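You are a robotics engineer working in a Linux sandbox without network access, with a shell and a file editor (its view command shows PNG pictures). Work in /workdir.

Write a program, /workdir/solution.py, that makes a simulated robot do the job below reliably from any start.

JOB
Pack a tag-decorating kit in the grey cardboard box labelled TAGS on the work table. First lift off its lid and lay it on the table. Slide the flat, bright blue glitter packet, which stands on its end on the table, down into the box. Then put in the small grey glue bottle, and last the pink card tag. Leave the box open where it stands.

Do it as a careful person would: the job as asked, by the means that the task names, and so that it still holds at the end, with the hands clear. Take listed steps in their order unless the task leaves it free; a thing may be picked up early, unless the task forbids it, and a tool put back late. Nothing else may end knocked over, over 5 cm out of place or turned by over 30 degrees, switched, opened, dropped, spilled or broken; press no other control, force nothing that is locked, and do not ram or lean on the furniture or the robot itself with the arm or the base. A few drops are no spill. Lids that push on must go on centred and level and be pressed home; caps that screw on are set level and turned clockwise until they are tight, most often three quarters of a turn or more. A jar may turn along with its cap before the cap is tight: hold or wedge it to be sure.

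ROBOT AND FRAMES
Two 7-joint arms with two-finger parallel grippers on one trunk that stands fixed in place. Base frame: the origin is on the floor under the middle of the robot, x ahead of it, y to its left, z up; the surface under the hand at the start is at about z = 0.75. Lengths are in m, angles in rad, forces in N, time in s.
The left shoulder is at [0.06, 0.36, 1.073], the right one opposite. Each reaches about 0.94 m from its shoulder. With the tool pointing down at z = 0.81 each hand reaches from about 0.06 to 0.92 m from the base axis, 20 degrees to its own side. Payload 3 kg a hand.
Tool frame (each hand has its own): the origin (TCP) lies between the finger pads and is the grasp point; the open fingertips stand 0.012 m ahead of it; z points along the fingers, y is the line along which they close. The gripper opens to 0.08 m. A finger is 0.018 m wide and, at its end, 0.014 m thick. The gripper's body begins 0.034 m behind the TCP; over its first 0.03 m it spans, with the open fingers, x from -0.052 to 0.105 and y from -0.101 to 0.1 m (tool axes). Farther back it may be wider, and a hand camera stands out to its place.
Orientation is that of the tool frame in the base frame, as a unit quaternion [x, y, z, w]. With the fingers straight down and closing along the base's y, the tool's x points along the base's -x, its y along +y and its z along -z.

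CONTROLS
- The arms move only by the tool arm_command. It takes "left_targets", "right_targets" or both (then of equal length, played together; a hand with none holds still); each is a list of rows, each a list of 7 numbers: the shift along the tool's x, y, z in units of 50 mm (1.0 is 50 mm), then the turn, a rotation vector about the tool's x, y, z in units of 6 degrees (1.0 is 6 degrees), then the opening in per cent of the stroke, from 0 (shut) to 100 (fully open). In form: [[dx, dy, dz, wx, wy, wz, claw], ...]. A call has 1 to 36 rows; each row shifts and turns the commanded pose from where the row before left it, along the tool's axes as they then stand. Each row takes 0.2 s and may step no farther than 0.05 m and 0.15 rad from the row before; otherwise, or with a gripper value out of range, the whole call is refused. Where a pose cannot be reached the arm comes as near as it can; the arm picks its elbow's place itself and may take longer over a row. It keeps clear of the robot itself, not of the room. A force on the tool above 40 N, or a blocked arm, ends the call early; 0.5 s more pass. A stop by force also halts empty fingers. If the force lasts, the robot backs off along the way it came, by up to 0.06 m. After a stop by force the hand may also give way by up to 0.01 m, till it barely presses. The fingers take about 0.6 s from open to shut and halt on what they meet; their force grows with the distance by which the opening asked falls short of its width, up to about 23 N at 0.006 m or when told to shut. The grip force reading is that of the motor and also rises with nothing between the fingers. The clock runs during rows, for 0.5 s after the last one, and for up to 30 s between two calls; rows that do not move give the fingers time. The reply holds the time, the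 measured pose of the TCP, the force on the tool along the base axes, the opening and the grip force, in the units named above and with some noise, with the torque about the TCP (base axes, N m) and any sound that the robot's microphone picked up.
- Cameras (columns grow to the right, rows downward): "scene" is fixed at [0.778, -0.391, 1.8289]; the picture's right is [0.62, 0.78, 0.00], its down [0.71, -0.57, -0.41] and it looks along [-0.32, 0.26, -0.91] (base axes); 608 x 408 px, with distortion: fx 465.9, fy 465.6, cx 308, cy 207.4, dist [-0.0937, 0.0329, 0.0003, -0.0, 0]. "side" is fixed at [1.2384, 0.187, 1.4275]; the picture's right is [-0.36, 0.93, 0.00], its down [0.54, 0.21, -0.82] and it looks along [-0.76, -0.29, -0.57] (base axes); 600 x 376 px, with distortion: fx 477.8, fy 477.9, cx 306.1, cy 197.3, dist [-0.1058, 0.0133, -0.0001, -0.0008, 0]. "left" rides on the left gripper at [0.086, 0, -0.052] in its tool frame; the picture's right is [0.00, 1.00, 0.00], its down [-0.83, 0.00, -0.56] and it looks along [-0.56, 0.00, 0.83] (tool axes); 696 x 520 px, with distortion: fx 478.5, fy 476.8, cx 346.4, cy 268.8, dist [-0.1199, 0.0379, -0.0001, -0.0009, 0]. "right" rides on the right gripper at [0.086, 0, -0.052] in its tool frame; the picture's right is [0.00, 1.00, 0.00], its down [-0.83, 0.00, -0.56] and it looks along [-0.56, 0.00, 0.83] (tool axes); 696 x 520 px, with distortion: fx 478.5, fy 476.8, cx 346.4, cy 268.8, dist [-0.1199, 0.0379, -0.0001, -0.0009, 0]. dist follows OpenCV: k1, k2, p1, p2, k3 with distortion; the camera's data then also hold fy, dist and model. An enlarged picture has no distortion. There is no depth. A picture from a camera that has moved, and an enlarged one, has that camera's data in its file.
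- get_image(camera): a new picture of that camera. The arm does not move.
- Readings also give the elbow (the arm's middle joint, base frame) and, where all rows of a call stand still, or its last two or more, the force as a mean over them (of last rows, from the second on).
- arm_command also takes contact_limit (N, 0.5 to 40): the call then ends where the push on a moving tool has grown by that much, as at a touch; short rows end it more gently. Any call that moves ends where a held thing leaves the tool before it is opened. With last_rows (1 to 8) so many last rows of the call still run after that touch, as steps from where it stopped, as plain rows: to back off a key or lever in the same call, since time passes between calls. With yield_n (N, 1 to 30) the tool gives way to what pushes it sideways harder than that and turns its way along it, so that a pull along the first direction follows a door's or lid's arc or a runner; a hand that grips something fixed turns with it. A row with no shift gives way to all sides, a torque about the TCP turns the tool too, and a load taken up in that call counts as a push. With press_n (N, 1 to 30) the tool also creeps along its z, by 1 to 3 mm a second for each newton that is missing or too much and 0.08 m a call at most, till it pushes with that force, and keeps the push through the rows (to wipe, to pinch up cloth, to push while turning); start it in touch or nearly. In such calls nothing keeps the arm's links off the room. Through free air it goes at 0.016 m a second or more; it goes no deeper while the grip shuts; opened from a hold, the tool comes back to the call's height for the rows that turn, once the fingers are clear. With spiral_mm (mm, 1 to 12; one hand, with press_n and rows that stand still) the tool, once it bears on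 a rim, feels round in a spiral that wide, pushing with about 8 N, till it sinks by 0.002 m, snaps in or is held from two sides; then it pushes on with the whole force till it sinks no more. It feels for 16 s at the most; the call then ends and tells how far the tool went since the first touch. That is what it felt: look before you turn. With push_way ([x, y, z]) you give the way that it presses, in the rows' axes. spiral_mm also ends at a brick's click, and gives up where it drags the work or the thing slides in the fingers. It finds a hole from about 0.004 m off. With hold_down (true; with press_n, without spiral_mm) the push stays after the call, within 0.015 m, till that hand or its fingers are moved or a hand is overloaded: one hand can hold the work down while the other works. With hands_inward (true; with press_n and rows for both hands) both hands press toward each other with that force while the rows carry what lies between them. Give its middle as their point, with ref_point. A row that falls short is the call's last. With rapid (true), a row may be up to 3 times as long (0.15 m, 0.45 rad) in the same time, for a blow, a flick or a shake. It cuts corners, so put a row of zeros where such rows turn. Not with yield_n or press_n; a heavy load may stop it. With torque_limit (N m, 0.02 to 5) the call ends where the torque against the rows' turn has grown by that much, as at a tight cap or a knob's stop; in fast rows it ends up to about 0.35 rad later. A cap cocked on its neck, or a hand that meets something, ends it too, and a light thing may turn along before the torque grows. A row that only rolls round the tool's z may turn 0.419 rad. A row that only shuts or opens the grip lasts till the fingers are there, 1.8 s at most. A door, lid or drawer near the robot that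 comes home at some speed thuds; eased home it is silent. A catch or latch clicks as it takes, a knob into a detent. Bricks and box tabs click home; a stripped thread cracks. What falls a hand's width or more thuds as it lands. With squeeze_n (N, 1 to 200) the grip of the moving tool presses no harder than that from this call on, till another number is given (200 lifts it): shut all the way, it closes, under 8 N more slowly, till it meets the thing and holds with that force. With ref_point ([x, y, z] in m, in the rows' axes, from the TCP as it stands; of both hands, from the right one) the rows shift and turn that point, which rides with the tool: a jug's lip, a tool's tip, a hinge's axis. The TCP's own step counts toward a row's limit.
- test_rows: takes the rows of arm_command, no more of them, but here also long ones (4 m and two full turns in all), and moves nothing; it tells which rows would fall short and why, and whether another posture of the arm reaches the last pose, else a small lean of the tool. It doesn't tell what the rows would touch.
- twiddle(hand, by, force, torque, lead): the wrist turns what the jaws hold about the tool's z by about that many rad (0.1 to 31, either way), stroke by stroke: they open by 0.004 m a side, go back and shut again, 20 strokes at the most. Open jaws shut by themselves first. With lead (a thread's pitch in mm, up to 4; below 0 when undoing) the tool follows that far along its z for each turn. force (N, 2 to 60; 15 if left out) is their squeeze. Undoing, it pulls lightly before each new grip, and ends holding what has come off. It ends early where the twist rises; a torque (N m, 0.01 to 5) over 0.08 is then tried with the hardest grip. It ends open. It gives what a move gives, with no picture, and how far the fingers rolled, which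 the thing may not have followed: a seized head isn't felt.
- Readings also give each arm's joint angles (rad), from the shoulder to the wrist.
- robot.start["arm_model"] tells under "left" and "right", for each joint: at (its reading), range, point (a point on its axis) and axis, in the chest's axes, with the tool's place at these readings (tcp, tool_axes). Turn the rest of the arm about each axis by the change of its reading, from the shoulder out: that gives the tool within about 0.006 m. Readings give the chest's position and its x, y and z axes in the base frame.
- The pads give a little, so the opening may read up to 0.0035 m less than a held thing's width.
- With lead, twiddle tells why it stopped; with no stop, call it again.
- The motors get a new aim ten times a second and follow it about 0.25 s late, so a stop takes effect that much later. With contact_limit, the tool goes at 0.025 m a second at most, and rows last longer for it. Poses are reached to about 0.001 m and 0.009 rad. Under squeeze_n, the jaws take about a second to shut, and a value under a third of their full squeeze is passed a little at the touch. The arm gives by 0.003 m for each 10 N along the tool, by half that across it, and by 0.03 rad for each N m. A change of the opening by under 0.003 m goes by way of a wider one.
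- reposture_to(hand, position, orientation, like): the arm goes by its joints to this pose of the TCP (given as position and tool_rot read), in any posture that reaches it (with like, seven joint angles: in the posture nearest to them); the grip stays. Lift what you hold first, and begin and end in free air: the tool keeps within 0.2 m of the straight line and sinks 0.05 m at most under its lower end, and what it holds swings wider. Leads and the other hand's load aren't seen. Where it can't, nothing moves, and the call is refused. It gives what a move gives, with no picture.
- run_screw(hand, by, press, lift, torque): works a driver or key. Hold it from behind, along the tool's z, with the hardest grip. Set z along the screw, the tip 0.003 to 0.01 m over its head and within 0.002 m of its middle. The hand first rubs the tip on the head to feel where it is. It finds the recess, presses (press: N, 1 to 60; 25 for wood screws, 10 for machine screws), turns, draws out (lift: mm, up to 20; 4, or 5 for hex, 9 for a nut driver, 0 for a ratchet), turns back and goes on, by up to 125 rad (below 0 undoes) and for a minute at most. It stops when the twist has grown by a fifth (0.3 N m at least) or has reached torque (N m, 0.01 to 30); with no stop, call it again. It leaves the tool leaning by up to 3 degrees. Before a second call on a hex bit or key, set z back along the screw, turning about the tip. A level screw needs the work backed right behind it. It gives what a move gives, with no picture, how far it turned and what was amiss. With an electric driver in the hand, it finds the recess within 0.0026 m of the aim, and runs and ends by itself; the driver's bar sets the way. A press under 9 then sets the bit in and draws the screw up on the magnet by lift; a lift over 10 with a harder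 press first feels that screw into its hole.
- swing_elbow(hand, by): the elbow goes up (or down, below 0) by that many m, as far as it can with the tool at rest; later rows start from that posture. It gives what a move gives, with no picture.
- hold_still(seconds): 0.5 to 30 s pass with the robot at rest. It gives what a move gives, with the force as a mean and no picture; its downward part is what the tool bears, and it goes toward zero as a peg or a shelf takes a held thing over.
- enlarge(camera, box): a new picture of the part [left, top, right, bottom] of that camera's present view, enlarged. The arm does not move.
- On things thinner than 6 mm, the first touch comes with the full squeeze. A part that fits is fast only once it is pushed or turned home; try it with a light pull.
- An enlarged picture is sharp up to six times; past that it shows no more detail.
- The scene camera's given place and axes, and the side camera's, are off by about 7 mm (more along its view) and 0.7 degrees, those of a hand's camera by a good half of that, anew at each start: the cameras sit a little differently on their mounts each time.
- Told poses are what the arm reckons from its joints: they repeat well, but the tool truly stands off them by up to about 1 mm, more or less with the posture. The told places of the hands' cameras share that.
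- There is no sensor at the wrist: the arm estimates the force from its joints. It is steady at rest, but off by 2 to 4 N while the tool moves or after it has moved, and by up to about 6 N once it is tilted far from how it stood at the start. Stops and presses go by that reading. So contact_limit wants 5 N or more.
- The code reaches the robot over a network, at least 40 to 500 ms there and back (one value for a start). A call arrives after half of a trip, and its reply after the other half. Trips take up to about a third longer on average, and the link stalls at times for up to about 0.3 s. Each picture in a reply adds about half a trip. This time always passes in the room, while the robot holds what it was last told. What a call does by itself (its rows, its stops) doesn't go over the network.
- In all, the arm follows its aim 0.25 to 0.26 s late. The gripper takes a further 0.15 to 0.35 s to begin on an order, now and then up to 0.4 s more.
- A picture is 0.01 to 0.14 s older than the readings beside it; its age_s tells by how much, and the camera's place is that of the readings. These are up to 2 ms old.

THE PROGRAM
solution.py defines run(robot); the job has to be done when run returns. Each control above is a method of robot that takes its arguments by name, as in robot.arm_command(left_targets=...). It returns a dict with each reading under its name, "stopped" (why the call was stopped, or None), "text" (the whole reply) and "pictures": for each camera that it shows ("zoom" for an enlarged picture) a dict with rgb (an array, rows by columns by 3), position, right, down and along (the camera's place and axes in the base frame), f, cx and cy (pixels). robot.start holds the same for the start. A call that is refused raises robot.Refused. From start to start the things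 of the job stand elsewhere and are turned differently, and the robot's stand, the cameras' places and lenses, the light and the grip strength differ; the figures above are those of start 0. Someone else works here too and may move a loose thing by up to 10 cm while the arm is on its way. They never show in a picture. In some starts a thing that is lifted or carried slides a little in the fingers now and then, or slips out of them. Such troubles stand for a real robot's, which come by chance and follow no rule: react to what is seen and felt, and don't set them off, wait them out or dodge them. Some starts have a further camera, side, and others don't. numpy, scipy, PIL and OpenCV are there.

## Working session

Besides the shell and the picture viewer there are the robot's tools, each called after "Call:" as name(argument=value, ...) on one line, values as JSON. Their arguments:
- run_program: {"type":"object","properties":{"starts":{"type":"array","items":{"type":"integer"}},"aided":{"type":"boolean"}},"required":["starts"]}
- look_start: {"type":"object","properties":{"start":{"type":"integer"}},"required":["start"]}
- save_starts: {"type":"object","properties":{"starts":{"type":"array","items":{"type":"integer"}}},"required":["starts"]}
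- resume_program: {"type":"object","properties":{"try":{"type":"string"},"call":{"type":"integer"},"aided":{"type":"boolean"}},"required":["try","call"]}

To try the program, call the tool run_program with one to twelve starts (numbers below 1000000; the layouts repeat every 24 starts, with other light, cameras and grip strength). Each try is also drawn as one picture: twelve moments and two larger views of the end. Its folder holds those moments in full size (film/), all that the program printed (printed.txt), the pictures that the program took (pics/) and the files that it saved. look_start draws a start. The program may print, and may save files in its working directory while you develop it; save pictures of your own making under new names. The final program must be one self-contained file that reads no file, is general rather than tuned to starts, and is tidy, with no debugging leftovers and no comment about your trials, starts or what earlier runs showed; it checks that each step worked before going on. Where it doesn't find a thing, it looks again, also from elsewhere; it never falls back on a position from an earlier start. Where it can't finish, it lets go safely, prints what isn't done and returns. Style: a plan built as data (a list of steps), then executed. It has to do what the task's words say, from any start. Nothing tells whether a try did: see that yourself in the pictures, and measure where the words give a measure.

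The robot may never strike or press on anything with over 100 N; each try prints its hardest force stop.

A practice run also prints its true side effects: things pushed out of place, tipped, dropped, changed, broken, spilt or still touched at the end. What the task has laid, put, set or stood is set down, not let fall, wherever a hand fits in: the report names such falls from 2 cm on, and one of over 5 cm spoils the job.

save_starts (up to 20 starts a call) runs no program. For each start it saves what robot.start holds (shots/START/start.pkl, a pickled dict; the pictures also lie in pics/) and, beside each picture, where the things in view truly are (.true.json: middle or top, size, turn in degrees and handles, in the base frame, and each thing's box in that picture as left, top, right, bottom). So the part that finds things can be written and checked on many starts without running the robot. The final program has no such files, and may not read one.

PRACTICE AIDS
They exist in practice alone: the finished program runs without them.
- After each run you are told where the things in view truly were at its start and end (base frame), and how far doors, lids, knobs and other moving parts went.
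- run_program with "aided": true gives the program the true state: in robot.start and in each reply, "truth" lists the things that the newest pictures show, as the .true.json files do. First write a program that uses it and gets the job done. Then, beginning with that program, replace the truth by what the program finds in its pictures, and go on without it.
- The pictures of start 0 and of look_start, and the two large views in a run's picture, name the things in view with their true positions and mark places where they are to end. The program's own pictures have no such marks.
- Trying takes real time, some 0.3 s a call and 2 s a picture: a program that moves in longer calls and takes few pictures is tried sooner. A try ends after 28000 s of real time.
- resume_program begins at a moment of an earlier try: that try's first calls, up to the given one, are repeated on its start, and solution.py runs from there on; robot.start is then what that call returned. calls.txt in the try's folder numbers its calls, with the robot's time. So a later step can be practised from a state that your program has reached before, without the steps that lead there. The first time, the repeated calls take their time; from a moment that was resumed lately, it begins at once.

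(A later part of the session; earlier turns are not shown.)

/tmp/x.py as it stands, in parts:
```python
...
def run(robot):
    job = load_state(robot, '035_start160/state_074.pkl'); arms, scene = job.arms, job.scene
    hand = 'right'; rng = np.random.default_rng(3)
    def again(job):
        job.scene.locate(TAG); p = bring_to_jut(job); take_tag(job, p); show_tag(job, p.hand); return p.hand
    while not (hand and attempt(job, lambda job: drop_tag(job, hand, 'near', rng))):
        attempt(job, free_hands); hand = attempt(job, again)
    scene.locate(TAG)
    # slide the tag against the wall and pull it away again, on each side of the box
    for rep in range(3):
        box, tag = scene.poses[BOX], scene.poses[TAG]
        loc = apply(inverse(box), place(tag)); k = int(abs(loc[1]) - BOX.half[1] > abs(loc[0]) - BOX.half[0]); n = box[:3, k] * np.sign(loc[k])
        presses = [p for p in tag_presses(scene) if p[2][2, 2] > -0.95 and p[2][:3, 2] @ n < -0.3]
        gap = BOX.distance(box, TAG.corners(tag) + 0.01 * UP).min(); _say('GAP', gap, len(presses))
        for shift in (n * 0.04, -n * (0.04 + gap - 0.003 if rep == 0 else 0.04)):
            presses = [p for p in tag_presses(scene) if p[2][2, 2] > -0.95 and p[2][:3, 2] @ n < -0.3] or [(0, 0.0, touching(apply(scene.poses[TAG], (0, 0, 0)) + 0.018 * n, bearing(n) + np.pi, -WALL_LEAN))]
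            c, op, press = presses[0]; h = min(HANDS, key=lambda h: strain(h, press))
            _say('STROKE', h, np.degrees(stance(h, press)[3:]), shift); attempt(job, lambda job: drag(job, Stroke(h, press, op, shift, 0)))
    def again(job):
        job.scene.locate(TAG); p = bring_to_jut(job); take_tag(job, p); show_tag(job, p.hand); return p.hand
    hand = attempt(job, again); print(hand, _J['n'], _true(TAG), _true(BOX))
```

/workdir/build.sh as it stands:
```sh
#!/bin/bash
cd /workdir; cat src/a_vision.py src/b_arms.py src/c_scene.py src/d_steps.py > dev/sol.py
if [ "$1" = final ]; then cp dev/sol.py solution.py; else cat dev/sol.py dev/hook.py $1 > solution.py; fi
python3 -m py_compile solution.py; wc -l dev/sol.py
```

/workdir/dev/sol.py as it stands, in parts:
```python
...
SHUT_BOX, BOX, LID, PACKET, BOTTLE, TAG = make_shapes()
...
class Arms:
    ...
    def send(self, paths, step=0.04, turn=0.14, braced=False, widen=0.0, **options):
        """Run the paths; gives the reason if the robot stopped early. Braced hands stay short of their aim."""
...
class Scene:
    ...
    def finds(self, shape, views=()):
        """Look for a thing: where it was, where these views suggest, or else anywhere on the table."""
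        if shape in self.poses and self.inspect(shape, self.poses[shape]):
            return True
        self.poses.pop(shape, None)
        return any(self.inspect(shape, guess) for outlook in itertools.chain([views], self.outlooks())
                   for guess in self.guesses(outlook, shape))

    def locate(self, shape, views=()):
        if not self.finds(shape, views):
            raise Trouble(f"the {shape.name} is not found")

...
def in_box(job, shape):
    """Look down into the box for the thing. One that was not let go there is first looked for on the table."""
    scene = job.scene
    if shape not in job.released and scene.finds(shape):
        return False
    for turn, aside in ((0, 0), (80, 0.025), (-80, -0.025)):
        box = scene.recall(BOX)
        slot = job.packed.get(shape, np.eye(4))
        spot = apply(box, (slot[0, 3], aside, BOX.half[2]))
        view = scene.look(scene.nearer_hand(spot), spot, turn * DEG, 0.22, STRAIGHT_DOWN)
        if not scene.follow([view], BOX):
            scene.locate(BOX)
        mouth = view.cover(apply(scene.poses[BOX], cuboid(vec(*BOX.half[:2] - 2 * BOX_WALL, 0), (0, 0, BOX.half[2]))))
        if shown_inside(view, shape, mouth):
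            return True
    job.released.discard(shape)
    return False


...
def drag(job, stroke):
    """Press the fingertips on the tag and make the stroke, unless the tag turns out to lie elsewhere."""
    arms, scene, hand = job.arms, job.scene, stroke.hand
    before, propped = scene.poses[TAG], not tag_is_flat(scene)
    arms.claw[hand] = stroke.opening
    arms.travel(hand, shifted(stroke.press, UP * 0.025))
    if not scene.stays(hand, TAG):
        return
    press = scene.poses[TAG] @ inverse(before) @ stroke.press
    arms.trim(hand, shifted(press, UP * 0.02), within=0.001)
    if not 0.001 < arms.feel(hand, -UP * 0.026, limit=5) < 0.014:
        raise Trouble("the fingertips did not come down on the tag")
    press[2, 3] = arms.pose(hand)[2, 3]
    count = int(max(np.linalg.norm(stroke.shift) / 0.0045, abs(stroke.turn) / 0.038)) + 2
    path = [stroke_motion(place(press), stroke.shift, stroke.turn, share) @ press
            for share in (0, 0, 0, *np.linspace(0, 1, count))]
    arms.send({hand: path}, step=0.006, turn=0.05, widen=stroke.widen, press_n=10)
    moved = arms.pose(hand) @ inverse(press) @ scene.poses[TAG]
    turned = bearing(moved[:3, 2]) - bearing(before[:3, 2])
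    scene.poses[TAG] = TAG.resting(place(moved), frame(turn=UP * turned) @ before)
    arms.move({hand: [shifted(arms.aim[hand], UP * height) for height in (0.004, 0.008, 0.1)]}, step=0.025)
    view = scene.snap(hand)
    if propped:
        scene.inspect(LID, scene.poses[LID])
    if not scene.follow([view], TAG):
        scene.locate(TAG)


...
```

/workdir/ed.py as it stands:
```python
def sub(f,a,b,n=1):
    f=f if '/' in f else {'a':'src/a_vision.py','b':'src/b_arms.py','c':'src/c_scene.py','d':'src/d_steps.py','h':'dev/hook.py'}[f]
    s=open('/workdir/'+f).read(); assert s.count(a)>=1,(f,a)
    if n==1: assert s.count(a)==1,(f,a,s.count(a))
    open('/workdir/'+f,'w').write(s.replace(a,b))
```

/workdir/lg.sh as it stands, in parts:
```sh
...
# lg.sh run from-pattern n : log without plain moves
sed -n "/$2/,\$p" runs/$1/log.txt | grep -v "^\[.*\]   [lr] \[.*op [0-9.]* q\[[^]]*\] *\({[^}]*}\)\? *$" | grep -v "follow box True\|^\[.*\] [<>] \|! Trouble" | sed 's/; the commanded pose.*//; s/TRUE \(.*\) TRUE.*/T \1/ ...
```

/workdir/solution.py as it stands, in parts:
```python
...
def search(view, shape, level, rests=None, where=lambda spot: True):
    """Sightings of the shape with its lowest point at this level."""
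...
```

```bash
cd /workdir && cat runs/047_start160/log.txt | cut -c1-260 | sed 's/the commanded pose.*//' | tail -72
```

```text
[ 435.8 c6]   r [ 470.5 -520.  1219. ] [ 0.  12.2 -0.1] err [ 0.5  0.  -1. ] 0.2 F [-0.7  0.6  0.1] op 0.03 q[ 0.1 -0.4 -0.1]   
[ 439.1 c9]   l [ 468.3  419.9 1220.2] [ 0.3 11.8  0.2] err [-1.7 -0.1  0.2] 0.5 F [-0.5  1.6  0.4] op 0.0157 q[ 0.1 -0.2 -0.1]   
[ 439.1 c9]   r [ 470.7 -199.5 1219.5] [ 0.  12.2 -0.1] err [ 0.7  0.5 -0.5] 0.2 F [-1.8 -0.2 -1.3] op 0.03 q[0.3 0.  0.1]   
[ 443.6 c12]   l [ 498.9  599.9 1170.1] [ 0.1 -0.1  0. ] err [-1.1 -0.1  0.1] 0.2 F [ 0.   1.9 -0.6] op 0.0157 q[ 0.  -0.5 -0.1]   
[ 446.4 c13]   r [ 588.1 -239.3  943.8] [12.8 20.  -0.1] err [ 0.3 -0.4 -0.3] 0.1 F [-2.1  0.7 -1.4] op 0.03 q[ 0.2 -0.   0. ]   
[ 446.4 c14] follow card tag True m1.00 s0.69 [ 593.7 -238.8  750.4] x138.8 up0.0 moved 1.6 TRUE [ 595. -239.  750.] -42.0 tilt 0
[ 446.4 c14] GAP 0.0055048719326690546 7
[ 446.4 c14] STROKE right [138.145 -28.     -0.   ] [ 0.03  -0.027  0.   ]
[ 453.3 c15]   r [ 605.4 -249.1  919.1] [138.2 -28.2  -0. ] err [-0.1  0.  -0.9] 0.3 F [-1.6  0.2  1.3] op 0.0 q[0.1 0.  0.4]   
[ 459.3 c16]   r [ 605.  -249.3  789.9] [138.2 -28.3   0.1] err [-0.5 -0.2 -0.3] 0.3 F [-0.7  2.3  1.3] op 0.0 q[0.1 0.  0.4] {'contact_limit': 12}  
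[ 459.3 c17] follow card tag True m0.99 s1.00 [ 595.6 -239.2  750.4] x139.2 up0.0 moved 1.9 TRUE [ 595. -239.  750.] -42.0 tilt 0
[ 460.6 c18]   r [ 607.8 -248.7  785. ] [138.4 -27.6  -0.3] err [-0.1  0.6 -0.5] 0.3 F [-2.3  1.  -0.2] op 0.0 q[0.1 0.  0.4]   
[ 462.6 c19]   r [ 608.  -249.1  766. ] [138.4 -27.6  -0.3] err [0.1 0.1 6.7] 0.2 F [-0.5  2.3  2. ] op 0.0 q[0.1 0.  0.4] {'contact_limit': 5} stopped in row 4 (right hand): touch [-0.31, -0.12, 0.06]
[ 465.8 c20]   r [ 629.8 -266.4  766.1] [139.  -28.4   0.3] err [-7.5  9.7  0.1] 0.5 F [0.2 3.6 1.4] op 0.0039 q[0.1 0.  0.4] {'widen': 0.0, 'press_n': 10} stopped in row 13 (right hand): the force on the tool passed its limit at 40 N (the readings are fro [-0
[ 467.7 c21]   r [ 629.4 -266.3  865.3] [139.  -28.4   0.3] err [-0.4  0.1 -0.8] 0.0 F [-0.1 -0.4  0.3] op 0.0 q[0.1 0.  0.4]   
[ 467.7 c22] follow card tag True m1.00 s1.00 [ 616.8 -254.3  750.4] x139.1 up0.0 moved 2.1 TRUE [ 617. -254.  750.] -41.0 tilt 0
[ 467.7 c22] STROKE right [138.145 -28.     -0.   ] [-0.032  0.028 -0.   ]
[ 470.7 c23]   r [ 614.2 -252.2  919. ] [138.1 -28.   -0.1] err [-0.9  0.5 -1. ] 0.1 F [-1.2  1.8 -0.2] op 0.016 q[0.1 0.  0.4]   
[ 476.7 c24]   r [ 615.  -252.8  789.2] [138.1 -28.   -0.1] err [-0.1 -0.1 -1. ] 0.1 F [-1.   2.6  0.5] op 0.016 q[0.1 0.  0.4] {'contact_limit': 12}  
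[ 476.7 c25] follow card tag True m0.99 s1.00 [ 617.5 -254.9  750.4] x139.8 up0.0 moved 0.9 TRUE [ 617. -254.  750.] -41.0 tilt 0
[ 478.1 c26]   r [ 615.9 -253.1  785.3] [138.6 -28.   -0.1] err [ 0.1  0.2 -0.7] 0.3 F [-0.7  3.5  0.4] op 0.016 q[0.1 0.  0.4]   
[ 480.3 c27]   r [ 616.2 -252.9  766.1] [138.6 -28.   -0.1] err [0.4 0.3 6.3] 0.2 F [-0.1  0.3 -0.1] op 0.016 q[0.1 0.  0.4] {'contact_limit': 5} stopped in row 5 (right hand): touch [-0.16, 0.0, -0.01]
[ 483.9 c28]   r [ 584.  -224.5  765.7] [139.1 -27.9  -0. ] err [-0.1  0.5 -0.4] 0.2 F [ 0.9 -1.7  6.9] op 0.016 q[0.1 0.1 0.4] {'widen': 0.0, 'press_n': 10}  
[ 485.9 c29]   r [ 582.1 -224.3  864.4] [139.1 -27.9  -0.2] err [-2.   0.6 -1.6] 0.2 F [-0.9  2.2 -1.2] op 0.016 q[0.1 0.1 0.4]   
[ 485.9 c30] follow card tag True m1.00 s0.29 [ 586.8 -227.2  750.4] x139.3 up0.0 moved 1.5 TRUE [ 587. -228.  750.] -41.0 tilt 0
[ 485.9 c30] GAP 0.0 7
[ 485.9 c30] STROKE right [138.145 -28.     -0.   ] [ 0.03  -0.027  0.   ]
[ 489.4 c31]   r [ 598.9 -237.4  919.7] [138.5 -28.3   0.3] err [ 0.2 -0.1 -0.3] 0.5 F [-0.1  1.3 -0.1] op 0.0 q[0.1 0.  0.4]   
[ 495.5 c32]   r [ 599.6 -237.1  790. ] [138.4 -28.3   0.3] err [ 0.9  0.2 -0.2] 0.4 F [-1.7  2.5 -1.2] op 0.0 q[0.1 0.1 0.4] {'contact_limit': 12}  
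[ 495.5 c33] follow card tag True m1.00 s0.64 [ 586.9 -228.1  750.4] x139.7 up0.0 moved 1.0 TRUE [ 587. -228.  750.] -41.0 tilt 0
[ 496.8 c34]   r [ 598.9 -238.1  785.4] [138.3 -27.7  -0. ] err [0.7 0.3 0. ] 0.2 F [-1.6  1.6 -0.8] op 0.0 q[0.1 0.1 0.4]   
[ 498.8 c35]   r [ 598.8 -238.   766.1] [138.3 -27.7  -0.1] err [0.4 0.3 6.7] 0.1 F [0.3 1.2 1.3] op 0.0 q[0.1 0.1 0.4] {'contact_limit': 5} stopped in row 5 (right hand): touch [-0.18, -0.05, 0.02]
[ 502.2 c36]   r [ 626.8 -259.1  765.8] [139.  -27.9   0.3] err [-1.9  5.8 -0.3] 0.4 F [-7.5  5.5 23.4] op 0.0 q[0.  0.1 0.4] {'widen': 0.0, 'press_n': 10}  
[ 504.2 c37]   r [ 625.1 -262.   857.9] [138.9 -27.9   0.2] err [-1.7 -2.9 -7.9] 0.3 F [-0.5  1.8 -0.3] op 0.0 q[0.  0.1 0.3]   
[ 504.2 c38] follow card tag True m1.00 s1.00 [ 613.7 -249.9  750.4] x140.2 up0.0 moved 1.4 TRUE [ 614. -250.  750.] -40.0 tilt 0
[ 504.2 c38] STROKE right [138.145 -28.     -0.   ] [-0.03   0.027 -0.   ]
[ 507.2 c39]   r [ 612.2 -247.8  919.3] [138.2 -28.2  -0. ] err [ 0.2  0.5 -0.7] 0.3 F [-0.7  0.8 -1.2] op 0.016 q[0.1 0.  0.4]   
[ 513.2 c40]   r [ 612.5 -247.9  789.5] [138.2 -28.2  -0. ] err [ 0.5  0.4 -0.7] 0.3 F [-1.   2.  -1.3] op 0.016 q[0.  0.1 0.4] {'contact_limit': 12}  
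[ 513.2 c41] follow card tag True m1.00 s1.00 [ 614.6 -250.3  750.4] x140.6 up0.0 moved 1.0 TRUE [ 614. -250.  750.] -40.0 tilt 0
[ 514.4 c42]   r [ 613.2 -248.5  785. ] [138.6 -27.8  -0.2] err [ 0.7  0.6 -0.8] 0.3 F [-0.7  3.2 -2.6] op 0.016 q[0.  0.1 0.4]   
[ 516.4 c43]   r [ 612.9 -248.7  766.1] [138.4 -27.7  -0.3] err [0.2 0.2 6.5] 0.2 F [-3.2  3.4 -0.6] op 0.016 q[0.  0.1 0.4] {'contact_limit': 5} stopped in row 4 (right hand): touch [-0.39, -0.26, -0.02]
[ 519.8 c44]   r [ 584.  -222.9  765.7] [138.4 -27.5   0.2] err [ 0.9 -0.8 -0.4] 0.5 F [-0.2 -1.8  5.9] op 0.016 q[0.1 0.1 0.4] {'widen': 0.0, 'press_n': 10}  
[ 521.8 c45]   r [ 581.2 -221.4  862.8] [138.3 -28.    0.1] err [-2.1  0.9 -3.2] 0.3 F [-0.8  1.5 -2.1] op 0.016 q[0.  0.1 0.4]   
[ 521.8 c46] follow card tag True m1.00 s0.29 [ 586.1 -224.6  750.4] x140.6 up0.0 moved 0.3 TRUE [ 586. -225.  750.] -40.0 tilt 0
[ 521.8 c46] GAP 0.0 5
[ 521.8 c46] STROKE right [138.145 -28.     -0.   ] [ 0.03  -0.027  0.   ]
[ 525.3 c47]   r [ 598.5 -234.5  919.7] [138.3 -28.    0.1] err [ 0.2 -0.  -0.3] 0.1 F [-0.8  1.1  0.1] op 0.0 q[0.  0.1 0.3]   
[ 531.3 c48]   r [ 597.9 -234.1  790.3] [138.3 -28.    0.1] err [-0.4  0.4  0.1] 0.1 F [ 0.5  1.5 -0.5] op 0.0 q[0.  0.1 0.4] {'contact_limit': 12}  
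[ 531.3 c49] follow card tag True m1.00 s0.64 [ 587.1 -225.5  750.4] x141.0 up0.0 moved 1.4 TRUE [ 586. -225.  750.] -40.0 tilt 0
[ 532.6 c50]   r [ 599.4 -235.8  784.8] [138.3 -28.    0.1] err [-0.3 -0.2 -0.4] 0.3 F [0.  0.4 0.5] op 0.0 q[0.  0.1 0.4]   
[ 534.6 c51]   r [ 600.  -235.9  765.9] [138.3 -28.    0.1] err [ 0.4 -0.2  6.8] 0.2 F [0.5 0.  1. ] op 0.0 q[0.  0.1 0.4] {'contact_limit': 5} stopped in row 4 (right hand): touch [-0.07, -0.04, -0.05]
[ 538.0 c52]   r [ 626.8 -255.6  765.9] [139.2 -28.    0.3] err [-2.4  6.4 -0. ] 0.5 F [-6.7  6.7 21.4] op 0.0 q[-0.   0.1  0.3] {'widen': 0.0, 'press_n': 10}  
[ 540.0 c53]   r [ 625.9 -257.7  857.6] [138.9 -27.9  -0.2] err [-0.9 -2.1 -8.3] 0.4 F [-0.9 -1.4 -2.8] op 0.0 q[-0.   0.1  0.3]   
[ 540.0 c54] follow card tag True m1.00 s1.00 [ 612.5 -246.3  750.4] x140.6 up0.0 moved 2.1 TRUE [ 613. -246.  750.] -40.0 tilt 0
[ 540.0 c54] STROKE right [138.145 -28.     -0.   ] [-0.03   0.027 -0.   ]
[ 543.0 c55]   r [ 610.8 -245.5  920.2] [138.3 -28.1  -0.3] err [ 0.1 -0.8  0.2] 0.4 F [-0.8 -0.9 -0.3] op 0.016 q[-0.   0.1  0.3]   
[ 549.0 c56]   r [ 610.8 -245.3  790.9] [138.3 -28.1  -0.3] err [ 0.1 -0.6  0.7] 0.4 F [-0.5  1.6  2.2] op 0.016 q[-0.   0.1  0.3] {'contact_limit': 12}  
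[ 549.0 c57] follow card tag True m0.99 s1.00 [ 613.5 -247.   750.4] x141.2 up0.0 moved 1.3 TRUE [ 613. -246.  750.] -40.0 tilt 0
[ 550.2 c58]   r [ 611.8 -245.   784.9] [138.7 -27.8   0.4] err [ 0.1 -0.   0.2] 0.2 F [-1.3  1.2  2.5] op 0.016 q[-0.   0.1  0.3]   
[ 552.4 c59]   r [ 612.4 -245.   765.9] [138.6 -27.7   0.4] err [ 0.6 -0.   7.1] 0.2 F [-0.3  0.5 -0.1] op 0.016 q[-0.   0.1  0.3] {'contact_limit': 5} stopped in row 5 (right hand): touch [-0.19, 0.01, 0.05]
[ 555.8 c60]   r [ 581.4 -219.5  765.8] [138.7 -27.9  -0.3] err [-0.6 -0.8 -0.1] 0.3 F [ 0.9 -2.4  7.3] op 0.016 q[0.  0.2 0.3] {'widen': 0.0, 'press_n': 10}  
[ 557.8 c61]   r [ 580.  -218.   863.4] [138.8 -28.1  -0.3] err [-1.8  0.9 -2.5] 0.3 F [-0.1  1.5 -1. ] op 0.016 q[-0.   0.2  0.3]   
[ 557.8 c62] follow card tag True m1.00 s0.26 [ 583.1 -221.7  750.4] x140.4 up0.0 moved 0.6 TRUE [ 584. -222.  750.] -40.0 tilt 0
[ 565.2 c63]   r [ 579.4 -224.   943.8] [14.9 20.1  0. ] err [ 0.9 -1.  -0.3] 0.2 F [-1.3 -1.  -2.9] op 0.016 q[ 0.1  0.2 -0.1]   
[ 565.2 c64] follow card tag True m1.00 s0.44 [ 582.6 -222.3  750.4] x140.0 up0.0 moved 0.8 TRUE [ 584. -222.  750.] -40.0 tilt 0
[ 565.2 c64] > bring_to_jut
[ 565.2 c64] > choose_course
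[ 565.2 c65] < choose_course ('right', 0.1) cpu 1.3
[ 565.2 c65] > next_stroke
[ 565.2 c65] ! Trouble in next_stroke the tag cannot be slid from where it is
[ 565.2 c65] ! Trouble in bring_to_jut the tag cannot be slid from where it is
[ 565.2 c65] TROUBLE the tag cannot be slid from where it is
```

```bash
cd /workdir && python3 - <<'E'
from ed import sub
sub('d','''    arms.send({hand: path}, step=0.006, turn=0.05, widen=stroke.widen, press_n=10)
''','''    plumb = dict(push_way=(-press[2, :3]).tolist()) if press[2, 2] > -0.99 else {}  # a slanted push would wedge
    arms.send({hand: path}, step=0.006, turn=0.05, widen=stroke.widen, press_n=10, **plumb)
''')
sub('d','''    if shape not in job.released and scene.finds(shape):
        return False
''','''    if shape not in job.released and scene.finds(shape):
        scene.locate(BOX)
        return False
''')
sub('dev/t_x.py','for rep in range(3):','for rep in range(2):')
sub('dev/t_x.py','-n * (0.04 + gap - 0.003 if rep == 0 else 0.04))','-n * 0.03)')
E
cat dev/state.py dev/tagdrop.py dev/t_x.py > /tmp/x.py; ./build.sh /tmp/x.py; awk 'length>120' dev/sol.py
```

```text
1956 dev/sol.py
```

Call:
resume_program(try="035_start160", call=199, aided=true)

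```text
start 160: the program ran to its end; ended at 754 s after 134 calls; force stops 0; side effects: none; picture: runs/048_start160/film.png
truly, at the start (base frame, m): grey tag box lid middle [0.533, -0.196, 0.882], turned 47.0 degrees; work table top [0.83, 0.0, 0.75], turned -90.0 degrees; blue glitter pack middle [0.476, -0.373, 0.806], turned 90.0 degrees; small glue bottle middle [0.652, 0.157, 0.792], turned 147.0 degrees; pink card tag middle [0.659, 0.347, 0.75], turned -17.0 degrees; grey tag box middle [0.533, -0.196, 0.82], turned 47.0 degrees; wooden paste brush middle [0.75, 0.21, 0.758], turned -88.0 degrees
truly, at the end (base frame, m): grey tag box lid middle [0.507, 0.362, 0.761], turned 60.0 degrees; work table top [0.83, 0.0, 0.75], turned -90.0 degrees; blue glitter pack middle [0.546, -0.18, 0.81], turned 138.0 degrees; grey box top [0.532, -0.197, 0.754], turned 48.0 degrees; small glue bottle middle [0.497, -0.209, 0.796], turned 128.0 degrees; pink card tag middle [0.54, 0.061, 0.75], turned -98.0 degrees; grey tag box middle [0.532, -0.197, 0.82], turned 48.0 degrees; red flat brush middle [0.764, -0.01, 0.758], turned -86.0 degrees; green paint dish middle [0.85, -0.15, 0.762], turned -90.0 degrees; beige card tag middle [0.75, -0.44, 0.75], turned -90.0 degrees
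truly, parts that move: punch lever turns from 0 (shut) to 13 (open) degrees: -0 at the start, -0 to -0 on the way, -0 at the end; rust orange flap turns from 0 (shut) to 180 (open) degrees: 0 at the start, 0 to 0 on the way, 0 at the end; pink and orange flap turns from 0 (shut) to 180 (open) degrees: 0 at the start, 0 to 0 on the way, 0 at the end; red orange flap turns from 0 (shut) to 180 (open) degrees: 0 at the start, 0 to 0 on the way, 0 at the end; green fold-out flap turns from 0 (shut) to 180 (open) degrees: 0 at the start, 0 to 0 on the way, 0 at the end; left table drawer slides from 0 (shut) to 320 (open) mm: 0 at the start, 0 to 0 on the way, 0 at the end
drop near TRUE [ 595. -239.  750.] -42.0 tilt 0
Trouble: the tag is not in the fingers
None 134 TRUE [540.  61. 750.] -98.0 tilt 180 TRUE [ 532. -197.  820.] 48.0 tilt 0
```

```bash
cd /workdir && grep "press_n" runs/048_start160/log.txt | cut -c1-140; tail -32 runs/048_start160/log.txt | cut -c1-220 | sed 's/the commanded pose.*//'
```

```text
[ 465.5 c20]   r [ 637.2 -274.9  766. ] [138.9 -27.8  -0. ] err [ 0.3  1.4 -0. ] 0.4 F [-0.9  6.1 10.5] op 0.0 q[0.1 0.  0.4] {'widen': 0.0,
[ 482.9 c28]   r [ 602.  -243.7  765.7] [138.9 -27.5   0.5] err [ 2.4 -2.1 -0.4] 0.7 F [ 2.7 -2.7 10.5] op 0.016 q[0.1 0.  0.4] {'widen': 0.
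[ 500.6 c36]   r [ 645.2 -280.8  765.9] [138.6 -28.3   0.1] err [0.6 0.9 0.1] 0.4 F [-5.5  3.  12.8] op 0.0 q[0.  0.  0.4] {'widen': 0.0, 'p
[ 517.9 c44]   r [ 618.8 -241.2  765.6] [139.2 -27.5   0.2] err [ 4.  -1.8 -0.6] 0.6 F [ 0.8 -0.1 11.2] op 0.016 q[0.1 0.  0.4] {'widen': 0.
[ 547.3 c55]   r [ 660.4 -282.1  763. ] [138.3   0.2   0.2] err [ 0.7  0.7 -0.3] 0.3 F [-2.  -0.4  7. ] op 0.0 q[ 0.1  0.  -0.1] {'widen': 0
[ 566.6 c63]   r [ 675.4 -243.7  763. ] [177.1   0.3  -0.1] err [ 0.8 -1.1 -0.6] 0.4 F [-3.4 -4.1 10.8] op 0.068 q[-0.   0.2 -0.2] {'widen':
[ 588.2 c71]   r [ 672.4 -148.6  762.9] [176.7   0.1   0.1] err [-0.2 -2.5 -0.4] 0.2 F [-2.8 -4.1 10.8] op 0.0162 q[ 0.1  0.2 -0.3] {'widen'
[ 614.1 c79]   r [647.6  16.2 763.2] [-4.2 -0.3 -0. ] err [ 3.7 -1.3  0. ] 0.4 F [-0.7 -3.   6.5] op 0.0 q[ 0.6 -0.   0. ] {'widen': 0.0, 'p
[ 648.1 c89]   l [561.5  60.3 762.8] [-91.   -0.2  -0.1] err [ 1.6 -1.6 -0.4] 0.3 F [ 1.1 -2.3 12.3] op 0.0675 q[ 0.2  0.3 -0.4] {'widen': 0
[ 668.7 c97]   l [476.3  99.4 762.8] [-87.2  -0.2  -0.1] err [ 2.4 -0.1 -0.2] 0.4 F [ 2.3  0.5 10.6] op 0.0675 q[ 0.2  0.3 -0.5] {'widen': 0
[ 689.7 c105]   l [443.5 100.8 762.8] [ 2.7 -0.2  0.1] err [ 1.7  0.2 -0.4] 0.3 F [1.4 1.3 9.1] op 0.016 q[ 0.1  0.3 -0.6] {'widen': 0.0, 'p
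[ 706.2 c113]   l [442.8  99.3 762.8] [ 2.8 -0.2  0.2] err [ 1.5 -0.9 -0.3] 0.3 F [2.2 2.4 8.4] op 0.0162 q[ 0.1  0.4 -0.6] {'widen': 0.0, '
[ 701.0 c109]   l [445.8 100.8 787.2] [2.6 0.  0.1] err [-0.2  0.  -0.2] 0.2 F [-1.1  0.7  2.3] op 0.016 q[ 0.1  0.4 -0.5] {'contact_limit': 12}  
[ 701.0 c110] follow card tag True m1.00 s0.80 [434.4  99.8 750.4] x92.8 up0.0 moved 0.5 TRUE [435. 101. 750.] -87.0 tilt 0
[ 702.2 c111]   l [447.  100.6 782.8] [2.6 0.  0.1] err [0.4 0.3 0.2] 0.3 F [-0.9  1.4  2.7] op 0.016 q[ 0.1  0.4 -0.5]   
[ 704.2 c112]   l [446.8 100.7 763.1] [2.6 0.  0.1] err [0.1 0.3 6.5] 0.2 F [-0.5  0.6  2.3] op 0.016 q[ 0.1  0.4 -0.6] {'contact_limit': 5} stopped in row 4 (left hand): touch [-0.29, -0.03, 0.21]
[ 706.2 c113]   l [442.8  99.3 762.8] [ 2.8 -0.2  0.2] err [ 1.5 -0.9 -0.3] 0.3 F [2.2 2.4 8.4] op 0.0162 q[ 0.1  0.4 -0.6] {'widen': 0.0, 'press_n': 10}  
[ 708.2 c114]   l [441.4 100.  859.6] [2.7 0.  0.1] err [-0.3  0.  -3.4] 0.1 F [-2.3  0.8  0.7] op 0.016 q[-0.1  0.6 -0.2]   
[ 708.2 c115] follow card tag True m1.00 s1.00 [429.9  98.8 750.4] x92.8 up0.0 moved 0.9 TRUE [431. 100. 750.] -87.0 tilt 0
[ 713.2 c116]   l [ 498.   599.  1171.5] [ 0.1 -0.  -0.2] err [-2.  -1.   1.5] 0.3 F [-1.9  1.   1.1] op 0.016 q[-0.4 -0.1 -0. ]   
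[ 713.2 c117] < bring_to_jut ('right', array([1.  , 0.05, 0.  ])) cpu 5.9
[ 713.2 c117] > take_tag
[ 718.7 c118]   r [ 480.4  102.1 1032.7] [92.6 -0.4 -0.1] err [0.5 0.8 2.7] 0.5 F [-1.8 -0.3  2.5] op 0.0798 q[ 0.8  0.1 -0. ]   
[ 721.9 c119]   r [386.1  96.8 813.9] [92.7 -0.  56. ] err [-0.   0.1  0.2] 0.1 F [ 0.3 -2.9  0. ] op 0.0798 q[ 1.2 -0.  -1.7]   
[ 721.9 c120] follow card tag True m1.00 s0.89 [430.9  98.8 750.4] x93.4 up0.0 moved 1.0 TRUE [431. 100. 750.] -87.0 tilt 0
[ 725.4 c121]   r [386.6  97.2 754.1] [92.7 -0.  56. ] err [0.5 0.5 0.4] 0.1 F [-0.2 -3.4  0.7] op 0.0798 q[ 1.2 -0.1 -1.8] {'contact_limit': 12}  
[ 727.0 c122]   r [386.7  97.4 753.9] [92.7 -0.  56. ] err [0.5 0.6 0.1] 0.1 F [-0.4 -3.1  0.9] op 0.0319 q[ 1.2 -0.1 -1.8]   
[ 730.4 c123]   r [386.8  97.8 755.4] [92.5 -0.2 56.7] err [0.4 0.8 1.6] 0.8 F [-0.6 -2.7  5.5] op 0.0087 q[ 1.2 -0.1 -1.8] {'squeeze_n': 4}  
[ 731.6 c124]   r [386.8  97.1 764.3] [92.8 -0.2 56.5] err [0.2 0.4 0.6] 0.6 F [-1.4 -2.4  4.2] op 0.007 q[ 1.2 -0.1 -1.8]   
[ 733.7 c125]   r [387.   97.5 780.7] [93.   0.1 56.9] err [-0.4  0.7  2. ] 1.0 F [-0.3 -2.5  8.5] op 0.0034 q[ 1.2 -0.1 -1.8]   
[ 735.3 c126]   r [387.7  96.2 796.1] [92.9 -0.1 56.1] err [-0.9 -0.6 -7.6] 0.2 F [-3.  -4.   3.4] op 0.0025 q[ 1.2 -0.1 -1.8]  stopped in row 5 (right hand): the held thing left the tool [0.38, 0.17, 0.39]
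[ 738.1 c127]   r [391.8  97.  841.7] [92.9 -0.  55.5] err [ 1.2  0.1 -2. ] 0.5 F [ 1.6 -2.9 -0.3] op 0.0 q[ 1.2 -0.1 -1.7]   
[ 739.2 c128]   r [391.8  97.1 841.6] [92.9 -0.  55.5] err [ 0.   0.1 -0.1] 0.4 F [ 1.8 -2.7 -0.4] op 0.0 q[ 1.2 -0.1 -1.7] {'squeeze_n': 200}  
[ 742.8 c129]   r [ 480.4  101.2 1030.1] [92.9 -0.1  0.1] err [ 0.5 -0.1  0.1] 0.2 F [-2.1  1.5 -1.2] op 0.0 q[ 0.6  0.2 -0.1]   
[ 742.8 c129] < take_tag  cpu 0.2
[ 742.8 c129] > show_tag
[ 742.8 c130]    SOUND  [[1.0, 0.0, 0.0], [0.0, 1.0, 0.0], [0.0, 0.0, 1.0]] heard: thud
[ 747.4 c130]   r [ 530.5 -197.2 1040.1] [ 0.   0.5 -0.2] err [0.2 0.  0.1] 0.5 F [ 0.6  3.1 -1.5] op 0.0 q[ 0.4 -0.   0. ]   
[ 751.8 c131]   l [ 530.8   22.6 1114. ] [-90.2 -35.7   0. ] err [ 0.5  0.  -0.9] 0.4 F [-0.1 -0.4  1.4] op 0.016 q[0.4 0.1 0.7]   
[ 751.8 c132] load card tag False m0.00 s0.89 in hand [ 0.  0. 50.] lean [0. 0.] world [ 530.2 -197.3  990.1] TRUE [540.  61. 750.] -98.0 tilt 180
[ 754.3 c133]   l [ 437.3    2.5 1114.4] [-64.9 -36.2   0. ] err [-0.1  0.5 -0.5] 0.2 F [-1.   0.9  1.6] op 0.016 q[0.4 0.4 0.8]   
[ 754.3 c134] load card tag False m0.01 s0.76 in hand [ 0.  0. 50.] lean [0. 0.] world [ 530.1 -197.   990.1] TRUE [540.  61. 750.] -98.0 tilt 180
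[ 754.3 c134] ! Trouble in show_tag the tag is not in the fingers
[ 754.3 c134] TROUBLE the tag is not in the fingers
```

```bash
cd /workdir && ./build.sh final && cp -r src src_bak_049 && awk 'length>120' solution.py; python3 - <<'E'
import ast,re,collections
src=open('solution.py').read(); t=ast.parse(src)
names=collections.Counter(n.id for n in ast.walk(t) if isinstance(n,ast.Name) and isinstance(n.ctx,ast.Load))
attrs=collections.Counter(n.attr for n in ast.walk(t) if isinstance(n,ast.Attribute) and isinstance(n.ctx,ast.Load))
for n in ast.walk(t):
    if isinstance(n,(ast.FunctionDef,ast.ClassDef)) and not names[n.name] and not attrs[n.name] and not n.name.startswith('__'): print('unused def',n.name)
    if isinstance(n,ast.Name) and isinstance(n.ctx,ast.Store) and not names[n.id] and not attrs[n.id] and n.id!='_': print('unused',n.id,n.lineno)
    if isinstance(n,ast.Attribute) and isinstance(n.ctx,ast.Store) and not attrs[n.attr]: print('unused attr',n.attr)
    if isinstance(n,ast.FunctionDef):
        used={m.id for m in ast.walk(n) if isinstance(m,ast.Name) and isinstance(m.ctx,ast.Load)}
        for a in n.args.args:
            if a.arg not in used and a.arg!='self': print('unused arg',n.name,a.arg)
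        for m in ast.walk(n):
            if isinstance(m,ast.Name) and isinstance(m.ctx,ast.Store) and m.id not in used and m.id!='_': print('unused local',n.name,m.id)
    if isinstance(n,(ast.Import,ast.ImportFrom)):
        for a in n.names:
            if not names[a.asname or a.name]: print('unused import',a.name)
print([l.strip() for l in src.splitlines() if re.search(r'\b(open\(|truth|pickle|debug|trial|sleep)',l)])
E
grep -n "#" solution.py | grep -v "# -----" | cut -c1-170
```

```text
1956 dev/sol.py
unused def run
[]
194:        ramp(light, 4.1, 3.8) * ramp(red, 0.14, 0.06)),  # in the shade it takes on the table's tint
203:FADED = {"blue": "grey", "grey": "dull", "pink": "blush"}  # what a face turns to at a grazing view or in glare
391:    match = (hit & free).sum() / max(free.sum(), 1) - 0.15 * (play is ASKEW)  # so free a pose has to fit better
448:TRAVEL = TABLE + 0.28  # a held thing passes over the box at this height of the tool
449:GUARDED = TABLE + 0.17  # below this height a hand comes down ready to stop at a touch
675:            wood &= light < around + 0.2  # things of paler wood stand out from the table around them
734:SWEEPS = (  # pairs of tool poses, left and right, from which the whole table is seen
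740:STRAIGHT_DOWN = 34 * DEG  # the tool's pitch at which its camera looks so
741:CALIBRATION = ((-85, 0.3, 10), (0, 0.36, 20), (85, 0.3, 10))  # turn, distance and pitch of each look
751:        self.views = []  # kept until the table is mapped from them
921:        self.packed = {}  # each thing's place in the box's frame, once it is on its way there
922:        self.released = set()  # the things that were let go in the box
972:# It is wider than a gripper opens, so it is clamped between the fingertips of both hands. A hold is
973:# [x, y, z of the lid's middle, bearing of the left hand, half span, left tilt, right tilt].
1167:# The packet stands across the box toward one end; the bottle and the tag share the other end.
1170:PLACES = {  # along the box, across it and the turn in degrees; where a thing catches, its next place is tried
1313:# Each hold is a cost, the grasp's height on the thing's axis, its depth under the side that the hand leans to
1314:# (None: on the axis), and the hand's pitch to the axis. Slanted holds stand a fallen thing up; the
1315:# last ones only lay it where that can be done.
1326:TIPS = {  # how each thing may be set down, in degrees about its x and y axes
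1509:                lying = (abs(rest[2, 2]) < 0.1) * (8 + 2 * rest[0, 2])  # its top end had best point to the robot
1548:# It lies too flat to be gripped and would buckle between the jaws, so the fingertips slide it until one end
1549:# juts over the table's edge, where it is pinched by its faces.
1551:STAGING, BRINK = 0.066, 0.021  # the tag's middle from the edge: before the last stroke, and after it
1553:PINCH_RISE = 0.0065  # so that the lower pad bears the tag before the upper one can tip it over the edge
1556:WALL_LEAN = 28 * DEG  # how far a hand leans away from the box to reach a tag that lies along its wall
1651:    way: np.ndarray  # from that end along the tag
1816:    plumb = dict(push_way=(-press[2, :3]).tolist()) if press[2, 2] > -0.99 else {}  # a slanted push would wedge
1870:    for height in (0.01, 0.025, 0.05, 0.09):  # the jaws close further as the tag swings into line with them
```

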